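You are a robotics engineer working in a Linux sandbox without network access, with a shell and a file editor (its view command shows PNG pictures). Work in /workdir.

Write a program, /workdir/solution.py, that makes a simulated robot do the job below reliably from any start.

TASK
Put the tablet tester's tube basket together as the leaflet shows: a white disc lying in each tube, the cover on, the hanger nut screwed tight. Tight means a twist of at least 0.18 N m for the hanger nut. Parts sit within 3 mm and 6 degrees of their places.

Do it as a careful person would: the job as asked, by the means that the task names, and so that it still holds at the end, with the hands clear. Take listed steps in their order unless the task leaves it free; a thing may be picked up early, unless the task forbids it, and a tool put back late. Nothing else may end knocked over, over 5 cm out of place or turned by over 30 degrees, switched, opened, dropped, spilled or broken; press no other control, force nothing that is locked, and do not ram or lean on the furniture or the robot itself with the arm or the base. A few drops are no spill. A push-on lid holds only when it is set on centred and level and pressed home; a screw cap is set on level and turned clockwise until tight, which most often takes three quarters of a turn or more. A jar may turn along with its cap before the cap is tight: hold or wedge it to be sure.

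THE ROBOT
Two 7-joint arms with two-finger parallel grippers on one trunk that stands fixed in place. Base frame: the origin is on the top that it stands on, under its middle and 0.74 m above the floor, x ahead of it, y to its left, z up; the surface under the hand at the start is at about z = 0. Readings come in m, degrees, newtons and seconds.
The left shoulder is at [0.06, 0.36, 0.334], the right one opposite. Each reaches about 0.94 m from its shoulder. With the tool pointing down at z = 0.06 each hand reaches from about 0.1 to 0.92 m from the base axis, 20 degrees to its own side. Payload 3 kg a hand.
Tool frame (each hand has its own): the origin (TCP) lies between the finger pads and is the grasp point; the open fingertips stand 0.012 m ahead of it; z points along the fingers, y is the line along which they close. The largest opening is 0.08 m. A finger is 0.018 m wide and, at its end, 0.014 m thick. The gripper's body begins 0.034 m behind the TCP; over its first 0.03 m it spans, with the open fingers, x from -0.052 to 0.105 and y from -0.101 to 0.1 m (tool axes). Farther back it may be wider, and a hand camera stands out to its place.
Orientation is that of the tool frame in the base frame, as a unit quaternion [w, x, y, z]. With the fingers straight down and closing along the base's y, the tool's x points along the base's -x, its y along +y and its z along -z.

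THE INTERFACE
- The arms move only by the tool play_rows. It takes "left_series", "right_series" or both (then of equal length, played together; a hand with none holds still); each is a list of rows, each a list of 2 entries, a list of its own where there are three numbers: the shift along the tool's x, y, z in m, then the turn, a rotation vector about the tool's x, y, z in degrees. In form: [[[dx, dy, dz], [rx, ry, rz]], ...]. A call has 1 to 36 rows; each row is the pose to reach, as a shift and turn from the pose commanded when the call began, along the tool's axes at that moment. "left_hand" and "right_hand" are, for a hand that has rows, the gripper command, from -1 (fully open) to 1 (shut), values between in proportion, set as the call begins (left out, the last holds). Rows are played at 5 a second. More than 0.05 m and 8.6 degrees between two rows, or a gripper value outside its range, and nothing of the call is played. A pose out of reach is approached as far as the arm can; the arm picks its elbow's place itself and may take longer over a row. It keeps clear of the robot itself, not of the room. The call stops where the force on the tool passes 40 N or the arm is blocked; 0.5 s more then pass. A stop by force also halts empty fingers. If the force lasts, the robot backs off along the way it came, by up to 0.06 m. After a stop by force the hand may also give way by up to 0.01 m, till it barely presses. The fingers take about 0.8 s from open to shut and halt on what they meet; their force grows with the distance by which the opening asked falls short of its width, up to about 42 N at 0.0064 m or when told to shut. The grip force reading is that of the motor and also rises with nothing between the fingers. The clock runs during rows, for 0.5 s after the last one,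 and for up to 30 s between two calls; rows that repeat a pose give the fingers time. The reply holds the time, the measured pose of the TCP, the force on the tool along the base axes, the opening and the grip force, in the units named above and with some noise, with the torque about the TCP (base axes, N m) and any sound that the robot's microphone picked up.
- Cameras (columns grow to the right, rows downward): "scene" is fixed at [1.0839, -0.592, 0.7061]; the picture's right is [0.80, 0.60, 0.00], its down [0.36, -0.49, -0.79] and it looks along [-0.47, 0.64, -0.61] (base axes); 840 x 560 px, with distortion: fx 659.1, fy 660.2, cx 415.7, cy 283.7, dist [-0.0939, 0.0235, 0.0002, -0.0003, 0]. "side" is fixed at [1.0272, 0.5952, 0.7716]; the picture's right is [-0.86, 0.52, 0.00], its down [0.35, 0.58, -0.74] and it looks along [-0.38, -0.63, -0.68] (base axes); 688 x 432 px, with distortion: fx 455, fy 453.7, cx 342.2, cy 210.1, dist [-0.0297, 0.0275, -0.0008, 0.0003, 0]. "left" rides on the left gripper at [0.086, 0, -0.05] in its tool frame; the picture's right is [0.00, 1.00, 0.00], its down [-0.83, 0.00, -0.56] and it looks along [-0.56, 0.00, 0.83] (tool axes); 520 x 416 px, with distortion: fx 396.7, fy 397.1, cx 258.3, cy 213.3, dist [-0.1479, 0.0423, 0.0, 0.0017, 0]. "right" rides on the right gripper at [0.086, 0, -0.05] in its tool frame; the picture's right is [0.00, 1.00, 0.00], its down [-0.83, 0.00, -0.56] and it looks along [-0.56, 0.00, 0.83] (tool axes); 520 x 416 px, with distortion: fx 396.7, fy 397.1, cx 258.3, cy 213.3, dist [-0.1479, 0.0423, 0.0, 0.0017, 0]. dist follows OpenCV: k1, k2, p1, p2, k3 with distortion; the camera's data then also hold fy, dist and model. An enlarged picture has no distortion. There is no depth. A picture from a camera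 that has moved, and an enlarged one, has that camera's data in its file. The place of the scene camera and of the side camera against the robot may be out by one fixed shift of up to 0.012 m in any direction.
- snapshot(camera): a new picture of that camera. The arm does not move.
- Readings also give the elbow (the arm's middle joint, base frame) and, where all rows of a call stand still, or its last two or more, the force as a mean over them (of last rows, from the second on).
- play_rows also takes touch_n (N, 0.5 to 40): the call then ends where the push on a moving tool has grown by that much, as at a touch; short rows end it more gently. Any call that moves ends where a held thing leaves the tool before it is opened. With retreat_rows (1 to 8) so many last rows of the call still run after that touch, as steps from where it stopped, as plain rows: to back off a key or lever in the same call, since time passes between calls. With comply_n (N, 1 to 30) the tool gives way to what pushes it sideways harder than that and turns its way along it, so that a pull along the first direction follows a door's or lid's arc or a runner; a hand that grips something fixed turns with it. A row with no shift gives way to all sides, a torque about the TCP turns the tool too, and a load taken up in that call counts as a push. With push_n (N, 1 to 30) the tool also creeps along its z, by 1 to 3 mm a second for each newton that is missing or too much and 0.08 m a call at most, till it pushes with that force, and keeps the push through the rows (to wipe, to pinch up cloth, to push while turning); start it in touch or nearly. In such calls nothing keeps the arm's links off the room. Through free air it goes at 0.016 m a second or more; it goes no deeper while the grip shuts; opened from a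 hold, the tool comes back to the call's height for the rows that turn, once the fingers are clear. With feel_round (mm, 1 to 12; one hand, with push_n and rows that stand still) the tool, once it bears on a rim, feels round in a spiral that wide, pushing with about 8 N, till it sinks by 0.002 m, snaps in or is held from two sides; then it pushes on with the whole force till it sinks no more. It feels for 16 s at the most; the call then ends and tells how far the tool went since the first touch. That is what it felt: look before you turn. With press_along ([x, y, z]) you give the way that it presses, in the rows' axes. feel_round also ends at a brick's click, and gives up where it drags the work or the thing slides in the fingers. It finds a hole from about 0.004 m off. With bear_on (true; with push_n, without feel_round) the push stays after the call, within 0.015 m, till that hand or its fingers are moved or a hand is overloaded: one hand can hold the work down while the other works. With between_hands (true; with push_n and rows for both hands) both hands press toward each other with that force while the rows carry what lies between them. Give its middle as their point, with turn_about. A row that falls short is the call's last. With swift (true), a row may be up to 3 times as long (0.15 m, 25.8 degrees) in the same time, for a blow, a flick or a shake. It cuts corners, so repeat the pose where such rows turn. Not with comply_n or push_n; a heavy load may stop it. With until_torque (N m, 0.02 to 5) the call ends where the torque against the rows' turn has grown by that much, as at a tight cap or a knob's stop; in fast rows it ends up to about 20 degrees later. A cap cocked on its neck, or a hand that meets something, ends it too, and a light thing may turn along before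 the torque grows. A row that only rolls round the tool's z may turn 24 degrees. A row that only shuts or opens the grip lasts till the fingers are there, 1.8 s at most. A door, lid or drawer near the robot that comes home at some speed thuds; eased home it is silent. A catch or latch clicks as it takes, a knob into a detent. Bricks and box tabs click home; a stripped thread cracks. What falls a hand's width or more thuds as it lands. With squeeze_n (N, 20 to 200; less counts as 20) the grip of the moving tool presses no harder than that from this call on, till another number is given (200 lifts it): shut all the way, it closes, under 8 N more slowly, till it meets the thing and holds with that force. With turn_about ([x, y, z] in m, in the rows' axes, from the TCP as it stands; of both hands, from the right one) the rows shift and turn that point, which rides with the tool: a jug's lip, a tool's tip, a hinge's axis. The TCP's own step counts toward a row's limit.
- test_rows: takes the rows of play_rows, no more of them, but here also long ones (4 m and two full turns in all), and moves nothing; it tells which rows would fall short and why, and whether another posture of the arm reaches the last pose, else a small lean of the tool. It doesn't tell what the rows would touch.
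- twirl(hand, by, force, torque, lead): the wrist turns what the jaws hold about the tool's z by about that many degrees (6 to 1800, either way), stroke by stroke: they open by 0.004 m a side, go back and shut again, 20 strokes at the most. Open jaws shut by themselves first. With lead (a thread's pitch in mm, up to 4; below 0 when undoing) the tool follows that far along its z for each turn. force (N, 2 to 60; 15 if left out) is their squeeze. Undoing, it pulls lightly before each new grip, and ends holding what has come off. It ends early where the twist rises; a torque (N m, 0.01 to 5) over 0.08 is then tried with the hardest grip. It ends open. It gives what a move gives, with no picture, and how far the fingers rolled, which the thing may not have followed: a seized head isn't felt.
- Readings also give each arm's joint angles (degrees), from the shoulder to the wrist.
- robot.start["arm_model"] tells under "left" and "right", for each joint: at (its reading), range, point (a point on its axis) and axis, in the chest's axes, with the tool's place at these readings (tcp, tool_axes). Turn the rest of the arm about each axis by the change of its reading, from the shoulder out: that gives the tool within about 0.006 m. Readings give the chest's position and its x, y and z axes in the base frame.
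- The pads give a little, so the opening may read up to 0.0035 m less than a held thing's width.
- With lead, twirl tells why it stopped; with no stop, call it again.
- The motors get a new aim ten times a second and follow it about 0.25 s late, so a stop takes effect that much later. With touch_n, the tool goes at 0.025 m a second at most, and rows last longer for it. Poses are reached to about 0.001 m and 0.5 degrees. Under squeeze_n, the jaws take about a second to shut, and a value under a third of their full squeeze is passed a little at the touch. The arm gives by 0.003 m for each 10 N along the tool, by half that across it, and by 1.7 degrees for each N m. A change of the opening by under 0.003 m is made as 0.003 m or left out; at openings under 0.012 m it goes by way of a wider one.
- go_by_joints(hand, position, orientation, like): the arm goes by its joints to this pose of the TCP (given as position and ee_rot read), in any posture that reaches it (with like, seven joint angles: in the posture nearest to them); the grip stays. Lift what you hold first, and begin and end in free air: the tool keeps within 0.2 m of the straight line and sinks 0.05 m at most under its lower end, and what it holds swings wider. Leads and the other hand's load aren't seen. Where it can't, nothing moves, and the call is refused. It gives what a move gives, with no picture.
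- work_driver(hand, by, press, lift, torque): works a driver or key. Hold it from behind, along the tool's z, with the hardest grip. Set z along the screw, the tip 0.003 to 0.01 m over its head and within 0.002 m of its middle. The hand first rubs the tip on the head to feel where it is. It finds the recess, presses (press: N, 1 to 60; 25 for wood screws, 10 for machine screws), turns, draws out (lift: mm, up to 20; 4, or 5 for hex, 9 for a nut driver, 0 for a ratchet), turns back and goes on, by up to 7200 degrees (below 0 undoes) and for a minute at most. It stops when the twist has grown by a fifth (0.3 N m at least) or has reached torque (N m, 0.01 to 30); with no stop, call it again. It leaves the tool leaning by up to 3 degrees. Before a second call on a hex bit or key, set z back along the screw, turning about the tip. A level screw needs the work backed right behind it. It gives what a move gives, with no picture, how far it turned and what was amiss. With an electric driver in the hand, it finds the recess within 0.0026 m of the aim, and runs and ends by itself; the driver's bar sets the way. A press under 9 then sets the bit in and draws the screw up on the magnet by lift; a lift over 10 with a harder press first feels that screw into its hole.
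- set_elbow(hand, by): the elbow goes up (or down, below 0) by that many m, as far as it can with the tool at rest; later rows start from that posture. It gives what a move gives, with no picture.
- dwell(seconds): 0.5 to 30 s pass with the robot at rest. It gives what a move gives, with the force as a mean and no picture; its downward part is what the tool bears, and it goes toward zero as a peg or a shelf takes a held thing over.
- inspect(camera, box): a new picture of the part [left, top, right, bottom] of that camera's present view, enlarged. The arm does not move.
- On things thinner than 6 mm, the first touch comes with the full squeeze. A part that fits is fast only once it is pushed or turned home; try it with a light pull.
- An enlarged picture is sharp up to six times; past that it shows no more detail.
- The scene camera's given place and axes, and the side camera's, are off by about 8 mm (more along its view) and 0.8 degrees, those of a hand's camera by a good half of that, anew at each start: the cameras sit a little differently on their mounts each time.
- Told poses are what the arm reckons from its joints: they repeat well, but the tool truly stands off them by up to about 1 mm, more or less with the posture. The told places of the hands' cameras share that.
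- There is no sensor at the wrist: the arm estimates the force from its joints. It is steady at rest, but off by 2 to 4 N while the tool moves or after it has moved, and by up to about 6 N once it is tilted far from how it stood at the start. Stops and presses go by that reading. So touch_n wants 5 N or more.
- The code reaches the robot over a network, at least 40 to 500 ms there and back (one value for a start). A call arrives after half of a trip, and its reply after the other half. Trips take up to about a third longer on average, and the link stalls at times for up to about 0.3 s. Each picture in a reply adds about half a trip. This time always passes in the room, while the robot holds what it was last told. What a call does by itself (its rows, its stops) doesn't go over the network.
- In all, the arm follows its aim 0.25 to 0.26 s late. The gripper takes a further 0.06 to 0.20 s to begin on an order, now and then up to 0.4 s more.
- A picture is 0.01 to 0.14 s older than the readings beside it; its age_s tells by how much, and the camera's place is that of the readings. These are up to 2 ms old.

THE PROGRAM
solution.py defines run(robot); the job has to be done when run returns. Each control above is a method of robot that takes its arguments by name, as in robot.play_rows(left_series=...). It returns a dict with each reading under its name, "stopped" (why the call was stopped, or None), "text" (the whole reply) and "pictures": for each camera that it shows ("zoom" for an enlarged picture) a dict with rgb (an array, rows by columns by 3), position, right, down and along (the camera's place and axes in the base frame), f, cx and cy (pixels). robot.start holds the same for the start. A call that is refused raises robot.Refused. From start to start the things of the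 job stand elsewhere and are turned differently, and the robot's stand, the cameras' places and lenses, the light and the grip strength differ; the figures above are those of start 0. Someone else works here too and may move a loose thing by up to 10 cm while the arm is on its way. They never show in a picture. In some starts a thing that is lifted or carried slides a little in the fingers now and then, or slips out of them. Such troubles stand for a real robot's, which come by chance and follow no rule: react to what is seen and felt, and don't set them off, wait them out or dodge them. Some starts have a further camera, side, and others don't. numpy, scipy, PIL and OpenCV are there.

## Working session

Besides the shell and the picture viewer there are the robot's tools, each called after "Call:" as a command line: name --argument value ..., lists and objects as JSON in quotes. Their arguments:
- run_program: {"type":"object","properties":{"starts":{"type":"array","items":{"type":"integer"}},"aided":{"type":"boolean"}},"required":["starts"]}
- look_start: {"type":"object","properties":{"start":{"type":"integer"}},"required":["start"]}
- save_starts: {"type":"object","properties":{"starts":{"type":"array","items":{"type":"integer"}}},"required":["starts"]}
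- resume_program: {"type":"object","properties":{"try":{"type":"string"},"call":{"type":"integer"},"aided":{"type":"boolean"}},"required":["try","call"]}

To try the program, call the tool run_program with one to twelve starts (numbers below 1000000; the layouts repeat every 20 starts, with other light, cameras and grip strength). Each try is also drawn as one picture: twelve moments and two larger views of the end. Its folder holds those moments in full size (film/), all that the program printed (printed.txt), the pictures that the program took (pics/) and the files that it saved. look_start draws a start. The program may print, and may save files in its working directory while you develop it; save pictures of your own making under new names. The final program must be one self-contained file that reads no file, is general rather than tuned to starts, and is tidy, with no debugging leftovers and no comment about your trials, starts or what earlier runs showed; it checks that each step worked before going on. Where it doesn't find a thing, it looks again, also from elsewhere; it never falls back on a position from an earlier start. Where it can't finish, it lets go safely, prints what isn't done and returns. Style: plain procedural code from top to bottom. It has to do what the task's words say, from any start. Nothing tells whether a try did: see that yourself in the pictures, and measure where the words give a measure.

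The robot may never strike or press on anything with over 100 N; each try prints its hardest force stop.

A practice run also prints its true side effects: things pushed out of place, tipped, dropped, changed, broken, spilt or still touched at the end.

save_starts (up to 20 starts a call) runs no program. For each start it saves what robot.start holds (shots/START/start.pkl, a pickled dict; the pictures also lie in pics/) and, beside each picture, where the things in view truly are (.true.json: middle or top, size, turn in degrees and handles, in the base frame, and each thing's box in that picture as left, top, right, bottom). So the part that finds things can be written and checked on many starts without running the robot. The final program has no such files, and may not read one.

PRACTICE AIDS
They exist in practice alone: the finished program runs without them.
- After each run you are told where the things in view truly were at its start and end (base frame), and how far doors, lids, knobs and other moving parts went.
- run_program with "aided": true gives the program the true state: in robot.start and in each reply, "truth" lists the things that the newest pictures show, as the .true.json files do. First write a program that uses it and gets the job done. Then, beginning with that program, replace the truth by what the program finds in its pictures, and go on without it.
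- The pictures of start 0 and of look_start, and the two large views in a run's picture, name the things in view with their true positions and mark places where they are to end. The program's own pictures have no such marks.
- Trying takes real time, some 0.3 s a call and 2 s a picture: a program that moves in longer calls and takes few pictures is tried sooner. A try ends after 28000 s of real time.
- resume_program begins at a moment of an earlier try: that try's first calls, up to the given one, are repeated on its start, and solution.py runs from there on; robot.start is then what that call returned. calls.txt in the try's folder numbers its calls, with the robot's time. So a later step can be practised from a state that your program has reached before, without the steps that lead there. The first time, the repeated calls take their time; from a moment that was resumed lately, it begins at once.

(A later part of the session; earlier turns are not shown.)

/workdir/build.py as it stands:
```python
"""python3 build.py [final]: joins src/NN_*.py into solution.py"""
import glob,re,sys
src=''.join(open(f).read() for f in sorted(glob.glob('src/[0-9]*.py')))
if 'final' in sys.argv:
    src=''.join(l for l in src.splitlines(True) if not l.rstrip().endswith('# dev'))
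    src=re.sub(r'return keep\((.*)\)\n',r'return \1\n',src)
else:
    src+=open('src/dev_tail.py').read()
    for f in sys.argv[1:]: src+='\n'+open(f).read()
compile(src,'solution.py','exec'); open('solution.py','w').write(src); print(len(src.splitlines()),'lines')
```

```bash
cd /workdir && cut -c1-200 runs/024_start45/log.txt | grep -E "stroke|nut|TROUBLE|cpu" | tail -42; python3 build.py
```

```text
 630.1 c381 v1 measure right nut 0.93 [500.12 -74.72 8.96] tilt 0.00 moved [-1.05 0.64 0.09] true-est [-0.12 -0.28 0.04] true tilt 0
 630.1 c381 v1 stand aside right nut 6 way [0.27 -15.00 0.00] in hand [5.52 0.00 13.93] down [485.80 -222.30 24.02] [80.00 -15.00 0.00]
 634.6 c383 v2 take right nut 0.96 shift [-0.16 -0.39 -0.04] angles [45.00 -15.00 0.00] open 39.80
 645.2 c388 v3 held nut 0.98 change [-0.02 0.10 -0.30 -0.04 -0.44 0.02]
 655.7 c395 v5 measure right nut 0.95 [485.81 -223.97 9.06] tilt 0.00 moved [-0.18 0.30 0.06] true-est [0.19 -0.03 -0.06] true tilt 0
 660.1 c397 v6 take right nut 0.98 shift [0.22 -0.01 -0.01] angles [105.00 -0.00 0.00] open 39.80
 670.3 c402 v7 held nut 0.99 change [0.02 0.06 0.05 0.02 -0.07 -0.00]
 670.3 c402 v7 aim nut 0 30.00 miss [-0.69 0.63 0.76 0.35 -0.25 1.20] yaw 111.76
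 672.9 c405 v8 held nut 0.96 change [0.08 0.08 -0.02 -0.01 -0.22 -0.00]
 672.9 c405 v8 aim nut 0 14.00 miss [-0.53 -0.26 -0.16 0.16 0.22 0.47] yaw 111.51
 675.3 c407 v8 enter nut 0 rise 0.00 short 5.94 [-0.80 -0.60 0.30]
 675.3 c408 v9 held nut 0.98 change [0.11 0.08 -0.00 -0.02 -0.19 -0.00]
 675.3 c408 v9 nut foot 6.22
 681.0 c410 v9 stroke False 140.58 [579.90 -11.20 126.60] [581.10 -10.80 126.20] [-5.50 -4.90 19.50] -0.11 24.80
 686.0 c415 v10 check nut 0 0.95 [0.39 -0.24 4.73 0.08 0.12 -0.00] 
 698.4 c420 v11 nut on post 0.95 [580.72 -10.95 112.44] rise 5.45 true-est [-0.72 -0.05 0.56] true tilt 0 [7.00 -10.00]
 707.4 c423 v11 stroke False 215.92 [580.94 -11.12 126.74] [580.70 -10.30 125.50] [-5.80 -2.50 20.40] -0.07 24.40
 717.5 c428 v12 nut on post 0.95 [581.16 -10.66 111.82] rise 4.84 true-est [-0.16 0.65 0.18] true tilt 0 [7.00 135.00]
 726.3 c431 v12 stroke False 216.01 [581.03 -10.52 126.08] [582.50 -10.30 125.00] [-3.90 -4.40 19.60] -0.07 24.80
 736.5 c436 v13 nut on post 0.93 [581.91 -10.34 111.22] rise 4.21 true-est [0.09 0.33 -0.22] true tilt 0 [7.00 -78.00]
 745.3 c439 v13 stroke False 215.88 [581.62 -10.09 125.37] [583.20 -9.60 124.40] [-4.70 -3.20 20.40] 0.03 25.20
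 755.4 c444 v14 nut on post 0.93 [582.57 -9.74 110.49] rise 3.53 true-est [-0.57 0.74 0.51] true tilt 0 [7.00 67.00]
 764.4 c447 v14 stroke False 215.96 [582.59 -9.82 124.45] [582.70 -8.90 123.50] [-3.80 -4.30 19.30] -0.14 25.20
 774.6 c452 v15 nut on post 0.97 [582.90 -9.38 110.06] rise 3.03 true-est [0.10 0.37 -0.06] true tilt 0 [7.00 -149.00]
 783.4 c455 v15 stroke False 216.23 [582.77 -9.20 124.00] [583.60 -8.90 123.20] [-5.80 -3.40 20.60] -0.14 25.20
 793.5 c460 v16 nut on post 0.94 [583.36 -9.07 109.31] rise 2.27 true-est [-0.36 0.07 0.69] true tilt 0 [7.00 -6.00]
 802.5 c463 v16 stroke False 215.90 [583.19 -8.91 123.07] [585.50 -8.10 121.90] [-5.70 -2.60 20.10] -0.13 24.80
 812.9 c468 v17 nut on post 0.97 [583.93 -8.65 108.73] rise 1.64 true-est [0.08 0.65 0.27] true tilt 0 [6.00 137.00]
 821.8 c471 v17 stroke False 215.84 [583.64 -8.62 122.60] [585.60 -8.50 121.90] [-5.70 -2.50 20.70] -0.10 24.80
 832.1 c476 v18 nut on post 0.97 [584.60 -8.45 108.30] rise 1.27 true-est [0.40 0.44 -0.30] true tilt 0 [6.00 -77.00]
 841.1 c479 v18 stroke False 215.85 [584.80 -8.39 122.27] [585.60 -8.00 121.40] [-4.40 -4.70 21.90] -0.16 25.20
 851.4 c484 v19 nut on post 0.96 [585.57 -7.83 107.49] rise 0.45 true-est [-0.57 -0.18 0.51] true tilt 0 [6.00 68.00]
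 860.4 c487 v19 stroke False 216.10 [585.24 -7.98 121.84] [587.00 -7.40 121.10] [-5.50 -1.30 18.20] 0.00 25.20
 870.5 c492 v20 nut on post 0.97 [586.18 -7.71 107.11] rise 0.07 true-est [-0.18 0.71 -0.11] true tilt 0 [6.00 -148.00]
 877.9 c495 v20 stroke True 134.15 [586.41 -7.51 121.27] [586.90 -6.70 120.70] [0.20 -1.40 1.10] -0.08 25.20
 884.5 c499 v21 nut on post 0.97 [587.18 -6.59 106.73] rise -0.34 true-est [-0.18 0.58 0.27] true tilt 0 [4.00 79.00]
 888.4 c502 v21 stroke True 1.25 [587.40 -6.39 120.97] [588.30 -6.00 120.60] [-0.50 -1.10 1.50] -0.04 24.40
 905.0 c512 v21 cpu 6.28
2026 lines
```

```bash
cd /workdir && cat dry.py | head -70; python3 -m pyflakes solution.py 2>/dev/null | head; sed -n '/^def begin/,/^def still/p' solution.py
```

```text
"""planner dry run without the simulator: python3 dry.py seeds... (seed<20: real layout; else random)"""
from dv import *
import time,io,contextlib,copy
F=pickle.load(open('furn.pkl','rb'))
class Refused(Exception): pass
class Robot:
    Refused=Refused
    def __init__(s,n): s.start=pickle.load(open(f'shots/{n}/start.pkl','rb'))
EV=[]
def mplay(hand,poses,**o):
    S['aim'][hand]=S['tool'][hand]=poses[-1]
    c=o.get(hand+'_hand')
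    if c is not None: S['now'][hand+'_grip_width']=0.04*(1-c)
    for p in poses[::3]:
        if solve_arm(hand,p) is None and p[2,3]<0.25: EV.append('noIK')
    return None
def mclose(hand,kind,pose,width=None):
    ih=invert(S['tool'][hand])@pose; w=width_of(kind,ih); S['now'][hand+'_grip_width']=w-0.001
    S['held'][hand]={'kind':kind,'in hand':ih,'as gripped':ih,'pitch':angles_of(hand,S['tool'][hand])[1]}
def mlog(*a):
    if a[0]=='stand aside': EV.append(a[2][:2]+('' if a[5] else '~'))
    if a[0]=='TROUBLE': EV.append('!'+str(a[1]))
def mscrew(hand,*a): let_go(hand)
G.update(play=mplay,close_on=mclose,log=mlog,keep=lambda v:v,checkpoint=lambda:None,against=lambda *a:'',screw_tight=mscrew,
    look_at=lambda hand,*a,**k:dict(hand=hand,tool=S['tool'][hand]),fit=lambda m,p,*a,**k:(p,1.0),survey=lambda:None,get_clear=lambda:None,take_stock=lambda k:None,
    part_in_basket=lambda h,k,n:S['basket']@seat_of(k,n))
def random_layout(rng,f):
    mat,half=f['mat']; S['pegs']=f['pegs']; S['parts']=[]
    def ok(kind,pose,gap):
        pts=carry(pose,part_points(kind)); pts[:,2]=0.012
        cyl=[(frame(np.r_[c[0][:2,3],0]) if tilt_of(c[0])<20 else shifted(c[0],[0,0,0.012-c[0][2,3]]),c[1],c[2]-0.02*(tilt_of(c[0])<20),c[3]+0.02*(tilt_of(c[0])<20)) for c in obstacles()]
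        mid=middle_of(kind,pose)*[1,1,0]+[0,0,0.012]
        return room_at(np.r_[pts,[mid]],cyl,floor=False).min()>gap and room_at(np.array([mid]),cyl,floor=False).min()>MODELS[kind]['radius']+gap
    while True:
        S.pop('basket',None); b=carry(mat,[rng.uniform(-.09,.09),rng.uniform(-.06,.04),0])
        if ok('base',frame(b),0.03): break
    S['basket']=frame(b,turn(UP,rng.uniform(0,360)))
    for kind in ['plate','cover','nut','spacer']+['tube']*6+['disc']*6:
        for tries in range(2000):
            lo,hi={'plate':(0,.25),'cover':(0,.36),'nut':(-.15,.1),'spacer':(-.12,.12),'tube':(-.4,.05),'disc':(-.02,.38)}[kind]
            place=carry(mat,[rng.uniform(-.15,.15),rng.uniform(lo,hi),0])
            if kind in('nut','spacer') and from_basket(place)>0.145: continue
            lying=rng.random()<{'nut':.8,'tube':.1,'disc':.06}.get(kind,0)
            if beyond_mat(place)>-MODELS[kind]['radius']*0.6 and beyond_mat(place)<MODELS[kind]['radius']*1.1:
                ps=resting_poses(kind,place)
                if (kind=='disc' and .0065>beyond_mat(place)>.0045) or (kind in('plate','cover') and .008>beyond_mat(place)>0): pose=ps[-1]
                else: continue
            else: pose=resting(kind,place,heading(rng.uniform(0,360)) if lying else UP)
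            pose=pose@frame([0,0,0],turn(UP,rng.uniform(0,360)))
            if lying and kind in('tube','nut') and len({ground(p) for p in carry(pose,part_points(kind))})>1: continue
            if ok(kind,pose,0.018): S['parts'].append(dict(kind=kind,pose=pose,support=.9)); break
def sketch(seed):
    im=np.full((400,600,3),235,np.uint8); c=S['basket'][:3,3]
    P=lambda p:np.round(np.stack([300-(p[...,1]-c[1])*1e3*.75,200-(p[...,0]-0.56)*1e3*.75],-1)).astype(np.int32)
    mat,h=S['mat']; cv2.fillConvexPoly(im,P(carry(mat,[[a*h[0],b*h[1],0] for a,b in((1,1),(1,-1),(-1,-1),(-1,1))])),(150,200,150))
    cv2.polylines(im,[P(carry(S['leaflet'],[[0,.21,0],[0,-.21,0],[-.12,-.21,0],[-.12,.21,0]]))],True,(0,0,0),2)
    cv2.circle(im,tuple(P(c)),35,(200,50,0),-1)
    for r in carry(S['basket'],RODS): cv2.circle(im,tuple(P(r)),3,(255,255,255),-1)
    for p in S['pegs']: cv2.circle(im,tuple(P(p)),7,(0,0,0),-1)
    for p in S['parts']:
        cv2.fillConvexPoly(im,cv2.convexHull(P(carry(p['pose'],part_points(p['kind'])))),dict(nut=(0,170,220),tube=(255,200,100),disc=(255,255,255),plate=(255,0,0)).get(p['kind'],(120,120,120)))
        if tilt_of(p['pose'])>4: cv2.putText(im,'%d'%tilt_of(p['pose']),tuple(P(p['pose'][:3,3])),0,.4,(0,0,255),1)
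    cv2.putText(im,'%d @%d'%(seed,len(S['fitted'])),(5,20),0,.7,(0,0,255),2); return im
def one(seed):
    del EV[:]; rng=np.random.default_rng(seed); n=seed if seed<20 else list(F)[seed%len(F)]; f=copy.deepcopy(F[n])
    begin(Robot(n)); S['now']=dict(S['now']); S.update(mat=f['mat'],leaflet=f['leaflet'],table=f['table'],basket=f['basket'],parts=f['parts'],pegs=f['pegs'])
    if seed>=20: random_layout(rng,f)
    else:
        for p in S['parts']:
            p['support']=.9
def begin(robot):
    """Take in what the robot tells at the start."""
    start = robot.start
    S.clear()
    S.update(robot=robot, tool={}, arm={}, mount={}, white={}, pegs=[], parts=[], fitted=[], mistaken=[], calibrated=set(),
             surveys=0, tight=False, held=dict.fromkeys(HANDS), mat=(frame([0.58, 0.0, MAT_TOP]), np.array([0.2, 0.5])),
             leaflet=frame([0.38, 0.0, 0.0]))
    S["mount error"], S["whole view"], S["nut tried"] = {hand: np.eye(4) for hand in HANDS}, {}, False
    note(start)
    chest = frame(start["chest position"], np.transpose(start["chest axes"]))
    for hand in HANDS:
        model = start["arm_model"][hand]
        tool = chest @ frame(model["tcp"], Rotation.from_matrix(np.transpose(model["tool_axes"])).as_matrix())
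        S["arm"][hand] = dict(at=np.array(model["at"]), point=carry(chest, model["point"]), tool=tool,
                              axis=unit(model["axis"]) @ chest[:3, :3].T)
        picture = start["pictures"][hand]
        S["mount"][hand] = invert(frame(S["tool"][hand][:3, 3], tool[:3, :3])) @ frame(picture["position"], axes_of(picture))
        S["whole view"][hand] = make_view(hand, picture)
    S["aim"] = dict(S["tool"])


def still_loose(kind):
```

```bash
cd /workdir && sed -i "s/^def mscrew.*/def mscrew(): S['tight']=True/; s/screw_tight=mscrew,/screw_tight=mscrew,stroke=lambda *a:False,/" dry.py && sed -n 70,100p dry.py && sed -i "s/    begin(Robot(n)); S\['now'\]=dict(S\['now'\]); S.update(/    begin(Robot(n)); S['now']=dict(S['now']); S.update(surveys=1,/" dry.py && OMP_NUM_THREADS=1 timeout 500 python3 dry.py 5 7
```

```text
            p['support']=.9
            if tilt_of(p['pose'])<4: p['pose']=level(p['pose'],MAT_TOP*(p['pose'][2,3]>0.0045))
            if p['pose'][2,2]<-0.2: p['pose']=other_end_up(p['kind'],p['pose'])
    t0=time.time(); G['MAX_MISHAPS']=1
    with contextlib.redirect_stdout(io.StringIO()): work()
    if len(S['fitted'])<16: cv2.imwrite('v/dry%d.png'%seed,sketch(seed)); pickle.dump({k:v for k,v in S.items() if k not in('robot','whole view')},open('v/dry%d.pkl'%seed,'wb'))
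    left=[(p['kind'],(middle_of(p['kind'],p['pose'])*1e3).round().astype(int).tolist(),round(tilt_of(p['pose'])),'d',round(1e3*from_basket(middle_of(p['kind'],p['pose'])))) for p in S['parts'] if len(S['fitted'])<16 and p['kind']==STEPS[len(S['fitted'])][0]]
    return '%d %s %.0fs %s %s'%(seed,'ok' if len(S['fitted'])==16 else 'FAIL@%d'%len(S['fitted']),time.time()-t0,' '.join(dict.fromkeys(EV)) if len(EV)>9 else ' '.join(EV),left or '')
if __name__=='__main__':
    from multiprocessing import Pool
    seeds=[s for a in sys.argv[1:] for s in (list(F) if a=='real' else range(*map(int,a.split('-'))) if '-' in a else [int(a)])]
    with Pool(2) as P:
        for r in P.imap(one,seeds,1): print(r[:220],flush=True)
5 ok 17s nu 
7 ok 25s nu~ di di nu 
```

Call:
run_program --starts '[40,41,42,43,44,46,47,48,49,50,51,52]' --aided true

```text
start 40: the program ran to its end; ended at 1177 s after 626 calls; force stops 2, the hardest at 40 N; side effects: none; picture: runs/025_start40/film.png
truly, at the start (base frame, m): basket base middle [0.566, -0.021, 0.063], turned 91.0 degrees; basket spacer middle [0.582, -0.109, 0.027], turned -110.0 degrees; basket guide plate middle [0.716, 0.104, 0.019], turned -139.0 degrees; basket tube middle [0.396, -0.332, 0.012], turned -89.0 degrees; basket disc middle [0.635, 0.369, 0.01], turned 1.0 degrees; basket tube middle [0.639, -0.19, 0.048], turned -39.0 degrees; basket disc middle [0.704, -0.039, 0.014], turned -147.0 degrees; basket tube middle [0.457, -0.206, 0.048], turned 75.0 degrees; basket disc middle [0.651, 0.288, 0.014], turned -35.0 degrees; basket tube middle [0.607, -0.322, 0.048], turned 50.0 degrees; basket disc middle [0.563, 0.208, 0.014], turned 15.0 degrees; basket tube middle [0.721, -0.273, 0.048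], turned 7.0 degrees; basket disc middle [0.71, 0.226, 0.014], turned 56.0 degrees; basket tube middle [0.708, -0.155, 0.048], turned 109.0 degrees; basket disc middle [0.464, 0.247, 0.014], turned -143.0 degrees; basket cover middle [0.524, 0.1, 0.016], turned 86.0 degrees
truly, at the end (base frame, m): basket base middle [0.574, -0.013, 0.063], turned 92.0 degrees; basket spacer middle [0.574, -0.012, 0.04], turned -108.0 degrees; basket guide plate middle [0.574, -0.012, 0.068], turned -148.0 degrees; basket tube middle [0.6, 0.004, 0.054], turned -94.0 degrees; basket disc middle [0.6, 0.003, 0.02], turned 44.0 degrees; basket tube middle [0.546, 0.002, 0.054], turned -126.0 degrees; basket disc middle [0.6, -0.027, 0.02], turned -143.0 degrees; basket tube middle [0.547, -0.029, 0.054], turned 106.0 degrees; basket disc middle [0.546, 0.001, 0.02], turned -62.0 degrees; basket tube middle [0.573, 0.018, 0.054], turned 83.0 degrees; basket disc middle [0.547, -0.029, 0.02], turned 18.0 degrees; basket tube middle [0.601, -0.027, 0.054], turned -20.0 degrees; basket disc middle [0.575, -0.043, 0.02], turned 63.0 degrees; basket tube middle [0.575, -0.043, 0.054], turned 126.0 degrees; basket disc middle [0.573, 0.018, 0.02], turned -141.0 degrees; basket cover middle [0.574, -0.013, 0.1], turned 70.0 degrees
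At the nut: the basket is not where it was.
The basket is together and its nut is tight.

start 41: the program ran to its end; ended at 1383 s after 776 calls; force stops 0; side effects: none; picture: runs/025_start41/film.png
truly, at the start (base frame, m): basket base middle [0.504, 0.013, 0.063], turned 158.0 degrees; basket spacer middle [0.597, -0.021, 0.027], turned 61.0 degrees; basket guide plate middle [0.683, 0.157, 0.018], turned 159.0 degrees; basket tube middle [0.408, -0.268, 0.048], turned 97.0 degrees; basket disc middle [0.544, 0.222, 0.014], turned 160.0 degrees; basket tube middle [0.518, -0.211, 0.048], turned 36.0 degrees; basket disc middle [0.588, 0.2, 0.014], turned -152.0 degrees; basket tube middle [0.716, 0.029, 0.012], turned -87.0 degrees; basket disc middle [0.558, 0.145, 0.014], turned -17.0 degrees; basket tube middle [0.473, -0.398, 0.039], turned -148.0 degrees; basket disc middle [0.468, 0.293, 0.014], turned 34.0 degrees; basket tube middle [0.465, -0.173, 0.048], turned -143.0 degrees; basket disc middle [0.668, 0.368, 0.014], turned 47.0 degrees; basket tube middle [0.336, -0.081, 0.013], turned 92.0 degrees; basket disc middle [0.58, 0.411, 0.01], turned 129.0 degrees; basket cover middle [0.412, 0.158, 0.016], turned 135.0 degrees
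truly, at the end (base frame, m): basket base middle [0.504, 0.013, 0.063], turned 158.0 degrees; basket spacer middle [0.504, 0.013, 0.04], turned 55.0 degrees; basket guide plate middle [0.504, 0.013, 0.068], turned 159.0 degrees; basket tube middle [0.528, 0.033, 0.054], turned 78.0 degrees; basket disc middle [0.509, -0.017, 0.02], turned 136.0 degrees; basket tube middle [0.499, 0.044, 0.054], turned 60.0 degrees; basket disc middle [0.499, 0.044, 0.02], turned -163.0 degrees; basket tube middle [0.509, -0.017, 0.054], turned 8.0 degrees; basket disc middle [0.479, -0.006, 0.02], turned -42.0 degrees; basket tube middle [0.48, -0.006, 0.054], turned -79.0 degrees; basket disc middle [0.475, 0.025, 0.02], turned 42.0 degrees; basket tube middle [0.475, 0.025, 0.054], turned -163.0 degrees; basket disc middle [0.528, 0.033, 0.02], turned 58.0 degrees; basket tube middle [0.533, 0.002, 0.054], turned 117.0 degrees; basket disc middle [0.509, -0.017, 0.093], turned -8.0 degrees; basket cover middle [0.412, 0.158, 0.016], turned 135.0 degrees
At the disc: the disc is not in the fingers.
At the disc: the disc is not in the basket.
At the disc: the disc is not in the basket.
At the disc: the disc is not where it was seen.
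At the disc: the disc is not where it was seen.
At the disc: the right arm fell short on its way.
At the disc: the right arm was stopped on its way.
While clearing away: the right arm was stopped on its way.
Not done: disc, disc, cover, nut, tightening the nut.

start 42: the program ran to its end; ended at 1281 s after 654 calls; force stops 0; side effects: none; picture: runs/025_start42/film.png
truly, at the start (base frame, m): basket base middle [0.601, 0.09, 0.063], turned 179.0 degrees; basket spacer middle [0.569, 0.0, 0.027], turned -83.0 degrees; basket guide plate middle [0.736, 0.179, 0.017], turned -123.0 degrees; basket tube middle [0.706, -0.285, 0.048], turned -28.0 degrees; basket disc middle [0.453, 0.288, 0.014], turned -120.0 degrees; basket tube middle [0.716, -0.029, 0.048], turned -106.0 degrees; basket disc middle [0.551, 0.349, 0.014], turned -90.0 degrees; basket tube middle [0.47, -0.155, 0.048], turned 60.0 degrees; basket disc middle [0.718, 0.047, 0.014], turned -4.0 degrees; basket tube middle [0.486, -0.246, 0.048], turned 11.0 degrees; basket disc middle [0.462, 0.371, 0.014], turned -35.0 degrees; basket tube middle [0.404, -0.037, 0.012], turned -104.0 degrees; basket disc middle [0.699, 0.4, 0.014], turned -65.0 degrees; basket tube middle [0.699, -0.175, 0.048], turned 68.0 degrees; basket disc middle [0.67, 0.464, 0.01], turned -180.0 degrees; basket cover middle [0.591, 0.264, 0.016], turned -74.0 degrees
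truly, at the end (base frame, m): basket base middle [0.607, 0.088, 0.063], turned -180.0 degrees; basket spacer middle [0.607, 0.088, 0.04], turned -83.0 degrees; basket guide plate middle [0.607, 0.088, 0.068], turned -180.0 degrees; basket tube middle [0.591, 0.061, 0.054], turned -17.0 degrees; basket disc middle [0.622, 0.061, 0.02], turned -135.0 degrees; basket tube middle [0.623, 0.061, 0.054], turned -76.0 degrees; basket disc middle [0.576, 0.088, 0.02], turned -61.0 degrees; basket tube middle [0.591, 0.115, 0.054], turned 104.0 degrees; basket disc middle [0.591, 0.061, 0.02], turned -5.0 degrees; basket tube middle [0.622, 0.115, 0.054], turned 12.0 degrees; basket disc middle [0.591, 0.115, 0.02], turned -37.0 degrees; basket tube middle [0.637, 0.088, 0.054], turned 72.0 degrees; basket disc middle [0.623, 0.115, 0.02], turned -62.0 degrees; basket tube middle [0.576, 0.088, 0.054], turned 54.0 degrees; basket disc middle [0.637, 0.088, 0.02], turned -63.0 degrees; basket cover middle [0.607, 0.088, 0.1], turned -88.0 degrees
At the plate: the plate is not where it was seen.
At the nut: the right arm was stopped on its way.
At the nut: the basket's base is not to be found.
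The basket is together and its nut is tight.

start 43: the program ran to its end; ended at 1394 s after 681 calls; force stops 0; side effects: none; picture: runs/025_start43/film.png
truly, at the start (base frame, m): basket base middle [0.672, -0.025, 0.063], turned 41.0 degrees; basket spacer middle [0.541, -0.081, 0.027], turned -100.0 degrees; basket guide plate middle [0.64, 0.11, 0.019], turned 90.0 degrees; basket tube middle [0.681, -0.286, 0.048], turned 152.0 degrees; basket disc middle [0.721, 0.075, 0.014], turned 92.0 degrees; basket tube middle [0.491, -0.166, 0.048], turned 78.0 degrees; basket disc middle [0.504, 0.14, 0.014], turned -31.0 degrees; basket tube middle [0.607, -0.268, 0.048], turned -138.0 degrees; basket disc middle [0.44, 0.2, 0.01], turned 134.0 degrees; basket tube middle [0.646, -0.402, 0.048], turned -30.0 degrees; basket disc middle [0.702, 0.196, 0.014], turned 98.0 degrees; basket tube middle [0.471, 0.068, 0.048], turned -69.0 degrees; basket disc middle [0.426, -0.062, 0.005], turned 59.0 degrees; basket tube middle [0.705, -0.169, 0.048], turned -66.0 degrees; basket disc middle [0.49, 0.25, 0.014], turned -152.0 degrees; basket cover middle [0.583, 0.35, 0.016], turned 152.0 degrees
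truly, at the end (base frame, m): basket base middle [0.681, -0.017, 0.063], turned 31.0 degrees; basket spacer middle [0.681, -0.017, 0.04], turned -116.0 degrees; basket guide plate middle [0.681, -0.017, 0.068], turned 31.0 degrees; basket tube middle [0.654, -0.002, 0.054], turned 152.0 degrees; basket disc middle [0.707, -0.001, 0.02], turned 30.0 degrees; basket tube middle [0.708, -0.033, 0.054], turned 68.0 degrees; basket disc middle [0.654, -0.003, 0.02], turned -58.0 degrees; basket tube middle [0.707, -0.001, 0.054], turned -153.0 degrees; basket disc middle [0.708, -0.033, 0.02], turned -108.0 degrees; basket tube middle [0.682, -0.048, 0.054], turned -75.0 degrees; basket disc middle [0.68, 0.013, 0.02], turned 96.0 degrees; basket tube middle [0.681, 0.014, 0.054], turned -53.0 degrees; basket disc middle [0.682, -0.048, 0.02], turned 93.0 degrees; basket tube middle [0.655, -0.033, 0.054], turned -19.0 degrees; basket disc middle [0.655, -0.033, 0.02], turned -165.0 degrees; basket cover middle [0.682, -0.017, 0.1], turned 143.0 degrees
At the tube: the tube is not where it was seen.
At the disc: the disc is not where it was seen.
The basket is together and its nut is tight.

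start 44: the program ran to its end; ended at 1581 s after 860 calls; force stops 0; side effects: none; picture: runs/025_start44/film.png
truly, at the start (base frame, m): basket base middle [0.576, 0.028, 0.063], turned 89.0 degrees; basket spacer middle [0.585, -0.053, 0.027], turned -47.0 degrees; basket guide plate middle [0.45, 0.046, 0.018], turned 92.0 degrees; basket tube middle [0.495, -0.259, 0.048], turned -32.0 degrees; basket disc middle [0.578, 0.366, 0.014], turned 154.0 degrees; basket tube middle [0.416, -0.043, 0.013], turned 89.0 degrees; basket disc middle [0.485, 0.125, 0.014], turned -32.0 degrees; basket tube middle [0.62, -0.101, 0.048], turned 133.0 degrees; basket disc middle [0.462, 0.252, 0.014], turned -15.0 degrees; basket tube middle [0.633, -0.302, 0.048], turned -31.0 degrees; basket disc middle [0.632, 0.253, 0.014], turned -88.0 degrees; basket tube middle [0.404, -0.225, 0.012], turned 90.0 degrees; basket disc middle [0.51, 0.365, 0.014], turned 118.0 degrees; basket tube middle [0.694, -0.156, 0.048], turned 7.0 degrees; basket disc middle [0.659, 0.31, 0.014], turned 28.0 degrees; basket cover middle [0.544, 0.225, 0.016], turned 8.0 degrees
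truly, at the end (base frame, m): basket base middle [0.642, 0.0, 0.063], turned 74.0 degrees; basket spacer middle [0.642, 0.0, 0.04], turned -129.0 degrees; basket guide plate middle [0.642, 0.0, 0.068], turned 74.0 degrees; basket tube middle [0.612, -0.008, 0.054], turned -2.0 degrees; basket disc middle [0.663, -0.022, 0.02], turned 153.0 degrees; basket tube middle [0.663, -0.023, 0.054], turned 156.0 degrees; basket disc middle [0.651, 0.03, 0.02], turned -52.0 degrees; basket tube middle [0.651, 0.029, 0.054], turned 117.0 degrees; basket disc middle [0.62, 0.022, 0.02], turned -45.0 degrees; basket tube middle [0.633, -0.03, 0.054], turned -17.0 degrees; basket disc middle [0.672, 0.008, 0.02], turned -113.0 degrees; basket tube middle [0.672, 0.007, 0.054], turned -175.0 degrees; basket disc middle [0.612, -0.008, 0.02], turned 103.0 degrees; basket tube middle [0.621, 0.022, 0.054], turned -10.0 degrees; basket disc middle [0.633, -0.029, 0.02], turned -18.0 degrees; basket cover middle [0.641, 0.0, 0.1], turned -7.0 degrees
At the spacer: the basket is not where it was.
At the nut: the basket is not where it was.
At the nut: the basket's base is not to be found.
At the nut: the nut is not on its post.
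At the nut: the right arm fell short on its way.
The basket is together and its nut is tight.

start 46: the program ran to its end; ended at 1551 s after 796 calls; force stops 0; side effects: none; picture: runs/025_start46/film.png
truly, at the start (base frame, m): basket base middle [0.57, 0.071, 0.063], turned 91.0 degrees; basket spacer middle [0.591, -0.035, 0.027], turned 76.0 degrees; basket guide plate middle [0.731, 0.126, 0.019], turned -57.0 degrees; basket tube middle [0.729, -0.352, 0.013], turned -177.0 degrees; basket disc middle [0.67, 0.413, 0.014], turned 131.0 degrees; basket tube middle [0.713, -0.04, 0.048], turned 88.0 degrees; basket disc middle [0.556, 0.441, 0.014], turned -117.0 degrees; basket tube middle [0.711, -0.102, 0.048], turned -109.0 degrees; basket disc middle [0.649, 0.241, 0.014], turned 46.0 degrees; basket tube middle [0.507, -0.191, 0.048], turned -56.0 degrees; basket disc middle [0.44, 0.328, 0.01], turned 39.0 degrees; basket tube middle [0.469, -0.095, 0.048], turned 72.0 degrees; basket disc middle [0.517, 0.341, 0.014], turned 40.0 degrees; basket tube middle [0.55, 0.187, 0.048], turned 17.0 degrees; basket disc middle [0.717, 0.242, 0.014], turned -15.0 degrees; basket cover middle [0.45, 0.097, 0.016], turned -95.0 degrees
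truly, at the end (base frame, m): basket base middle [0.57, 0.071, 0.063], turned 91.0 degrees; basket spacer middle [0.57, 0.071, 0.04], turned 79.0 degrees; basket guide plate middle [0.57, 0.071, 0.068], turned -28.0 degrees; basket tube middle [0.597, 0.087, 0.054], turned -173.0 degrees; basket disc middle [0.569, 0.102, 0.025], turned 69.0 degrees; basket tube middle [0.571, 0.04, 0.054], turned 134.0 degrees; basket disc middle [0.569, 0.102, 0.059], turned -125.0 degrees; basket tube middle [0.597, 0.056, 0.054], turned 162.0 degrees; basket disc middle [0.569, 0.102, 0.039], turned 16.0 degrees; basket tube middle [0.569, 0.102, 0.054], turned -55.0 degrees; basket disc middle [0.44, 0.328, 0.01], turned 40.0 degrees; basket tube middle [0.543, 0.085, 0.054], turned 58.0 degrees; basket disc middle [0.569, 0.102, 0.049], turned 11.0 degrees; basket tube middle [0.543, 0.055, 0.054], turned -57.0 degrees; basket disc middle [0.569, 0.102, 0.068], turned -23.0 degrees; basket cover middle [0.45, 0.097, 0.016], turned -95.0 degrees
At the disc: the disc sits badly in the fingers.
At the disc: the disc is not in the basket.
At the disc: the disc is not in the basket.
At the disc: the disc is not in the basket.
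At the disc: the disc is not in the fingers.
At the disc: the disc is not in the fingers.
Not done: disc, disc, disc, disc, disc, disc, cover, nut, tightening the nut.

start 47: the program ran to its end; ended at 1852 s after 899 calls; force stops 0; side effects: none; picture: runs/025_start47/film.png
truly, at the start (base frame, m): basket base middle [0.565, 0.031, 0.063], turned 91.0 degrees; basket spacer middle [0.66, 0.053, 0.027], turned 72.0 degrees; basket guide plate middle [0.721, 0.187, 0.019], turned 76.0 degrees; basket tube middle [0.488, -0.259, 0.048], turned 28.0 degrees; basket disc middle [0.713, 0.386, 0.014], turned -124.0 degrees; basket tube middle [0.727, -0.221, 0.048], turned 165.0 degrees; basket disc middle [0.539, 0.13, 0.014], turned -127.0 degrees; basket tube middle [0.573, -0.224, 0.048], turned 175.0 degrees; basket disc middle [0.666, 0.3, 0.014], turned 173.0 degrees; basket tube middle [0.651, -0.315, 0.048], turned 43.0 degrees; basket disc middle [0.505, 0.201, 0.014], turned -175.0 degrees; basket tube middle [0.697, -0.091, 0.048], turned -98.0 degrees; basket disc middle [0.438, 0.065, 0.01], turned -137.0 degrees; basket tube middle [0.709, -0.162, 0.048], turned -61.0 degrees; basket disc middle [0.668, 0.402, 0.014], turned -96.0 degrees; basket cover middle [0.549, 0.412, 0.016], turned 114.0 degrees
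truly, at the end (base frame, m): basket base middle [0.577, 0.027, 0.063], turned 90.0 degrees; basket spacer middle [0.577, 0.026, 0.04], turned 84.0 degrees; basket guide plate middle [0.577, 0.026, 0.068], turned 90.0 degrees; basket tube middle [0.55, 0.042, 0.054], turned 28.0 degrees; basket disc middle [0.55, 0.011, 0.02], turned -124.0 degrees; basket tube middle [0.604, 0.042, 0.054], turned -150.0 degrees; basket disc middle [0.604, 0.012, 0.02], turned -124.0 degrees; basket tube middle [0.577, 0.057, 0.054], turned 176.0 degrees; basket disc middle [0.577, -0.004, 0.02], turned 143.0 degrees; basket tube middle [0.55, 0.011, 0.054], turned 87.0 degrees; basket disc middle [0.577, 0.057, 0.02], turned 165.0 degrees; basket tube middle [0.577, -0.005, 0.054], turned -83.0 degrees; basket disc middle [0.603, 0.043, 0.02], turned -81.0 degrees; basket tube middle [0.604, 0.011, 0.054], turned -91.0 degrees; basket disc middle [0.55, 0.042, 0.02], turned -145.0 degrees; basket cover middle [0.577, 0.026, 0.1], turned 115.0 degrees
At the disc: the disc is no longer where it was.
At the disc: the disc catches on its way in.
At the nut: the nut is not on its post.
At the nut: the nut is not on its post.
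At the nut: the nut is not on its post.
The basket is together and its nut is tight.

start 48: the program ran to its end; ended at 1456 s after 838 calls; force stops 0; side effects: none; picture: runs/025_start48/film.png
truly, at the start (base frame, m): basket base middle [0.568, -0.029, 0.063], turned 90.0 degrees; basket spacer middle [0.649, -0.073, 0.027], turned -109.0 degrees; basket guide plate middle [0.548, 0.102, 0.019], turned -173.0 degrees; basket tube middle [0.624, -0.383, 0.048], turned -95.0 degrees; basket disc middle [0.461, 0.218, 0.014], turned 16.0 degrees; basket tube middle [0.691, 0.028, 0.048], turned -78.0 degrees; basket disc middle [0.715, 0.238, 0.014], turned 85.0 degrees; basket tube middle [0.485, -0.263, 0.048], turned -124.0 degrees; basket disc middle [0.482, -0.047, 0.014], turned 91.0 degrees; basket tube middle [0.676, -0.448, 0.012], turned 0.0 degrees; basket disc middle [0.512, 0.267, 0.014], turned 91.0 degrees; basket tube middle [0.703, -0.142, 0.048], turned 177.0 degrees; basket disc middle [0.45, 0.171, 0.014], turned -99.0 degrees; basket tube middle [0.505, -0.213, 0.048], turned -18.0 degrees; basket disc middle [0.574, 0.223, 0.014], turned 40.0 degrees; basket cover middle [0.599, 0.361, 0.015], turned 39.0 degrees
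truly, at the end (base frame, m): basket base middle [0.568, -0.029, 0.063], turned 90.0 degrees; basket spacer middle [0.568, -0.029, 0.04], turned -36.0 degrees; basket guide plate middle [0.568, -0.029, 0.068], turned -150.0 degrees; basket tube middle [0.541, -0.045, 0.054], turned -20.0 degrees; basket disc middle [0.568, 0.002, 0.02], turned 16.0 degrees; basket tube middle [0.568, -0.06, 0.054], turned -63.0 degrees; basket disc middle [0.595, -0.045, 0.02], turned 56.0 degrees; basket tube middle [0.568, 0.002, 0.054], turned -124.0 degrees; basket disc middle [0.541, -0.045, 0.02], turned 176.0 degrees; basket tube middle [0.595, -0.014, 0.054], turned 6.0 degrees; basket disc middle [0.541, -0.014, 0.02], turned 61.0 degrees; basket tube middle [0.595, -0.044, 0.054], turned 162.0 degrees; basket disc middle [0.542, -0.014, 0.029], turned -100.0 degrees; basket tube middle [0.541, -0.014, 0.054], turned -18.0 degrees; basket disc middle [0.568, -0.06, 0.02], turned 10.0 degrees; basket cover middle [0.599, 0.361, 0.015], turned 39.0 degrees
At the disc: the disc is not in the basket.
At the disc: the disc is not where it was seen.
At the disc: the disc is not where it was seen.
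At the disc: the disc is not where it was seen.
At the disc: the disc is not where it was seen.
At the disc: no disc is to be found.
At the disc: the disc is not where it was seen.
Not done: disc, cover, nut, tightening the nut.

start 49: the program ran to its end; ended at 1172 s after 591 calls; force stops 0; side effects: none; picture: runs/025_start49/film.png
truly, at the start (base frame, m): basket base middle [0.555, -0.02, 0.063], turned 88.0 degrees; basket spacer middle [0.632, -0.067, 0.027], turned 153.0 degrees; basket guide plate middle [0.725, 0.056, 0.018], turned -141.0 degrees; basket tube middle [0.56, -0.321, 0.048], turned 179.0 degrees; basket disc middle [0.463, 0.06, 0.014], turned 138.0 degrees; basket tube middle [0.458, -0.065, 0.048], turned 87.0 degrees; basket disc middle [0.47, 0.254, 0.014], turned 51.0 degrees; basket tube middle [0.651, -0.236, 0.048], turned 60.0 degrees; basket disc middle [0.5, 0.309, 0.014], turned -89.0 degrees; basket tube middle [0.613, -0.398, 0.048], turned 16.0 degrees; basket disc middle [0.737, 0.312, 0.01], turned 88.0 degrees; basket tube middle [0.701, -0.05, 0.048], turned -98.0 degrees; basket disc middle [0.588, 0.324, 0.014], turned 13.0 degrees; basket tube middle [0.477, -0.185, 0.048], turned -93.0 degrees; basket disc middle [0.437, 0.021, 0.014], turned 104.0 degrees; basket cover middle [0.576, 0.115, 0.016], turned -154.0 degrees
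truly, at the end (base frame, m): basket base middle [0.559, -0.012, 0.063], turned 85.0 degrees; basket spacer middle [0.559, -0.012, 0.04], turned 113.0 degrees; basket guide plate middle [0.559, -0.012, 0.068], turned -155.0 degrees; basket tube middle [0.561, 0.018, 0.054], turned -156.0 degrees; basket disc middle [0.561, 0.018, 0.02], turned 135.0 degrees; basket tube middle [0.531, -0.025, 0.054], turned 67.0 degrees; basket disc middle [0.531, -0.025, 0.02], turned 16.0 degrees; basket tube middle [0.533, 0.005, 0.054], turned -35.0 degrees; basket disc middle [0.556, -0.043, 0.02], turned -87.0 degrees; basket tube middle [0.587, 0.001, 0.054], turned 56.0 degrees; basket disc middle [0.587, 0.001, 0.02], turned 150.0 degrees; basket tube middle [0.584, -0.03, 0.054], turned 167.0 degrees; basket disc middle [0.584, -0.03, 0.02], turned 67.0 degrees; basket tube middle [0.556, -0.043, 0.054], turned -7.0 degrees; basket disc middle [0.533, 0.005, 0.02], turned 23.0 degrees; basket cover middle [0.559, -0.012, 0.1], turned -161.0 degrees
At the disc: the disc sits badly in the fingers.
The basket is together and its nut is tight.

start 50: the program ran to its end; ended at 1471 s after 811 calls; force stops 0; side effects: none; picture: runs/025_start50/film.png
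truly, at the start (base frame, m): basket base middle [0.665, -0.076, 0.063], turned 77.0 degrees; basket spacer middle [0.679, 0.014, 0.027], turned -59.0 degrees; basket guide plate middle [0.675, 0.106, 0.019], turned -29.0 degrees; basket tube middle [0.575, -0.379, 0.048], turned 105.0 degrees; basket disc middle [0.567, 0.145, 0.014], turned -25.0 degrees; basket tube middle [0.474, -0.285, 0.048], turned 177.0 degrees; basket disc middle [0.592, 0.34, 0.014], turned 59.0 degrees; basket tube middle [0.501, -0.223, 0.048], turned -120.0 degrees; basket disc middle [0.533, 0.347, 0.014], turned 64.0 degrees; basket tube middle [0.58, -0.299, 0.048], turned 82.0 degrees; basket disc middle [0.469, 0.291, 0.014], turned -97.0 degrees; basket tube middle [0.715, -0.237, 0.048], turned 98.0 degrees; basket disc middle [0.591, 0.209, 0.014], turned -33.0 degrees; basket tube middle [0.591, -0.173, 0.048], turned 118.0 degrees; basket disc middle [0.463, 0.162, 0.014], turned -150.0 degrees; basket cover middle [0.712, 0.317, 0.016], turned 117.0 degrees
truly, at the end (base frame, m): basket base middle [0.665, -0.074, 0.063], turned 80.0 degrees; basket spacer middle [0.666, -0.074, 0.04], turned -49.0 degrees; basket guide plate middle [0.665, -0.074, 0.068], turned -41.0 degrees; basket tube middle [0.66, -0.105, 0.054], turned -145.0 degrees; basket disc middle [0.642, -0.054, 0.068], turned -19.0 degrees; basket tube middle [0.689, -0.095, 0.054], turned 91.0 degrees; basket disc middle [0.642, -0.054, 0.025], turned 58.0 degrees; basket tube middle [0.636, -0.085, 0.054], turned -131.0 degrees; basket disc middle [0.642, -0.054, 0.059], turned 69.0 degrees; basket tube middle [0.671, -0.044, 0.054], turned 100.0 degrees; basket disc middle [0.642, -0.054, 0.039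], turned -91.0 degrees; basket tube middle [0.694, -0.064, 0.054], turned 130.0 degrees; basket disc middle [0.671, -0.044, 0.02], turned -26.0 degrees; basket tube middle [0.642, -0.054, 0.054], turned 90.0 degrees; basket disc middle [0.642, -0.054, 0.049], turned -148.0 degrees; basket cover middle [0.712, 0.317, 0.016], turned 117.0 degrees
At the disc: the disc is not in the basket.
At the disc: the disc is not in the basket.
At the disc: the disc is not in the basket.
At the disc: the disc is not in the basket.
At the disc: the disc is not in the fingers.
At the disc: the disc is not where it was seen.
Not done: disc, disc, disc, disc, disc, cover, nut, tightening the nut.

start 51: the program ran to its end; ended at 985 s after 529 calls; force stops 0; side effects: none; picture: runs/025_start51/film.png
truly, at the start (base frame, m): basket base middle [0.595, 0.034, 0.063], turned 171.0 degrees; basket spacer middle [0.508, -0.006, 0.027], turned 32.0 degrees; basket guide plate middle [0.612, 0.155, 0.019], turned 87.0 degrees; basket tube middle [0.67, -0.317, 0.048], turned -3.0 degrees; basket disc middle [0.494, 0.085, 0.014], turned 106.0 degrees; basket tube middle [0.438, -0.106, 0.048], turned -105.0 degrees; basket disc middle [0.697, 0.429, 0.005], turned 135.0 degrees; basket tube middle [0.422, -0.027, 0.048], turned 7.0 degrees; basket disc middle [0.411, 0.286, 0.014], turned 135.0 degrees; basket tube middle [0.554, -0.344, 0.048], turned 155.0 degrees; basket disc middle [0.656, 0.336, 0.014], turned 121.0 degrees; basket tube middle [0.528, -0.137, 0.048], turned 31.0 degrees; basket disc middle [0.49, 0.385, 0.014], turned 160.0 degrees; basket tube middle [0.55, -0.225, 0.048], turned -16.0 degrees; basket disc middle [0.406, 0.344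, 0.014], turned -37.0 degrees; basket cover middle [0.4, 0.186, 0.016], turned -77.0 degrees
truly, at the end (base frame, m): basket base middle [0.601, 0.03, 0.063], turned 167.0 degrees; basket spacer middle [0.601, 0.03, 0.04], turned -35.0 degrees; basket guide plate middle [0.601, 0.03, 0.068], turned 47.0 degrees; basket tube middle [0.631, 0.023, 0.054], turned -33.0 degrees; basket disc middle [0.631, 0.023, 0.02], turned 108.0 degrees; basket tube middle [0.61, 0.0, 0.054], turned -88.0 degrees; basket disc middle [0.61, 0.0, 0.02], turned 139.0 degrees; basket tube middle [0.592, 0.06, 0.054], turned 99.0 degrees; basket disc middle [0.622, 0.052, 0.02], turned 136.0 degrees; basket tube middle [0.58, 0.007, 0.054], turned -128.0 degrees; basket disc middle [0.571, 0.037, 0.02], turned 150.0 degrees; basket tube middle [0.571, 0.037, 0.054], turned -42.0 degrees; basket disc middle [0.58, 0.007, 0.02], turned 147.0 degrees; basket tube middle [0.622, 0.053, 0.054], turned 2.0 degrees; basket disc middle [0.592, 0.06, 0.02], turned -23.0 degrees; basket cover middle [0.601, 0.03, 0.1], turned -90.0 degrees
The basket is together and its nut is tight.

start 52: the program ran to its end; ended at 1165 s after 656 calls; force stops 0; side effects: none; picture: runs/025_start52/film.png
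truly, at the start (base frame, m): basket base middle [0.565, 0.025, 0.063], turned 90.0 degrees; basket spacer middle [0.689, 0.011, 0.027], turned 24.0 degrees; basket guide plate middle [0.688, 0.143, 0.019], turned 92.0 degrees; basket tube middle [0.493, -0.298, 0.048], turned -113.0 degrees; basket disc middle [0.478, 0.15, 0.014], turned -12.0 degrees; basket tube middle [0.587, -0.198, 0.048], turned 90.0 degrees; basket disc middle [0.605, 0.113, 0.014], turned 117.0 degrees; basket tube middle [0.493, -0.199, 0.048], turned 55.0 degrees; basket disc middle [0.439, -0.027, 0.01], turned -2.0 degrees; basket tube middle [0.574, -0.334, 0.048], turned -102.0 degrees; basket disc middle [0.743, 0.321, 0.005], turned -168.0 degrees; basket tube middle [0.721, -0.078, 0.048], turned -179.0 degrees; basket disc middle [0.54, 0.411, 0.01], turned -166.0 degrees; basket tube middle [0.707, -0.201, 0.048], turned -54.0 degrees; basket disc middle [0.685, 0.307, 0.014], turned 165.0 degrees; basket cover middle [0.453, 0.275, 0.016], turned 50.0 degrees
truly, at the end (base frame, m): basket base middle [0.571, 0.022, 0.063], turned 93.0 degrees; basket spacer middle [0.571, 0.022, 0.04], turned 18.0 degrees; basket guide plate middle [0.571, 0.022, 0.068], turned 92.0 degrees; basket tube middle [0.545, 0.005, 0.054], turned -125.0 degrees; basket disc middle [0.543, 0.036, 0.02], turned -27.0 degrees; basket tube middle [0.543, 0.036, 0.054], turned 93.0 degrees; basket disc middle [0.572, -0.008, 0.02], turned 115.0 degrees; basket tube middle [0.569, 0.053, 0.054], turned 73.0 degrees; basket disc middle [0.545, 0.005, 0.02], turned -158.0 degrees; basket tube middle [0.572, -0.009, 0.054], turned -70.0 degrees; basket disc middle [0.599, 0.007, 0.02], turned -179.0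 degrees; basket tube middle [0.597, 0.039, 0.054], turned -161.0 degrees; basket disc middle [0.597, 0.038, 0.02], turned 81.0 degrees; basket tube middle [0.598, 0.008, 0.054], turned -82.0 degrees; basket disc middle [0.569, 0.053, 0.02], turned 162.0 degrees; basket cover middle [0.571, 0.023, 0.1], turned 56.0 degrees
At the disc: the right arm was stopped on its way.
At the disc: the disc is no longer where it was.
At the cover: the left arm was stopped on its way.
The basket is together and its nut is tight.
```

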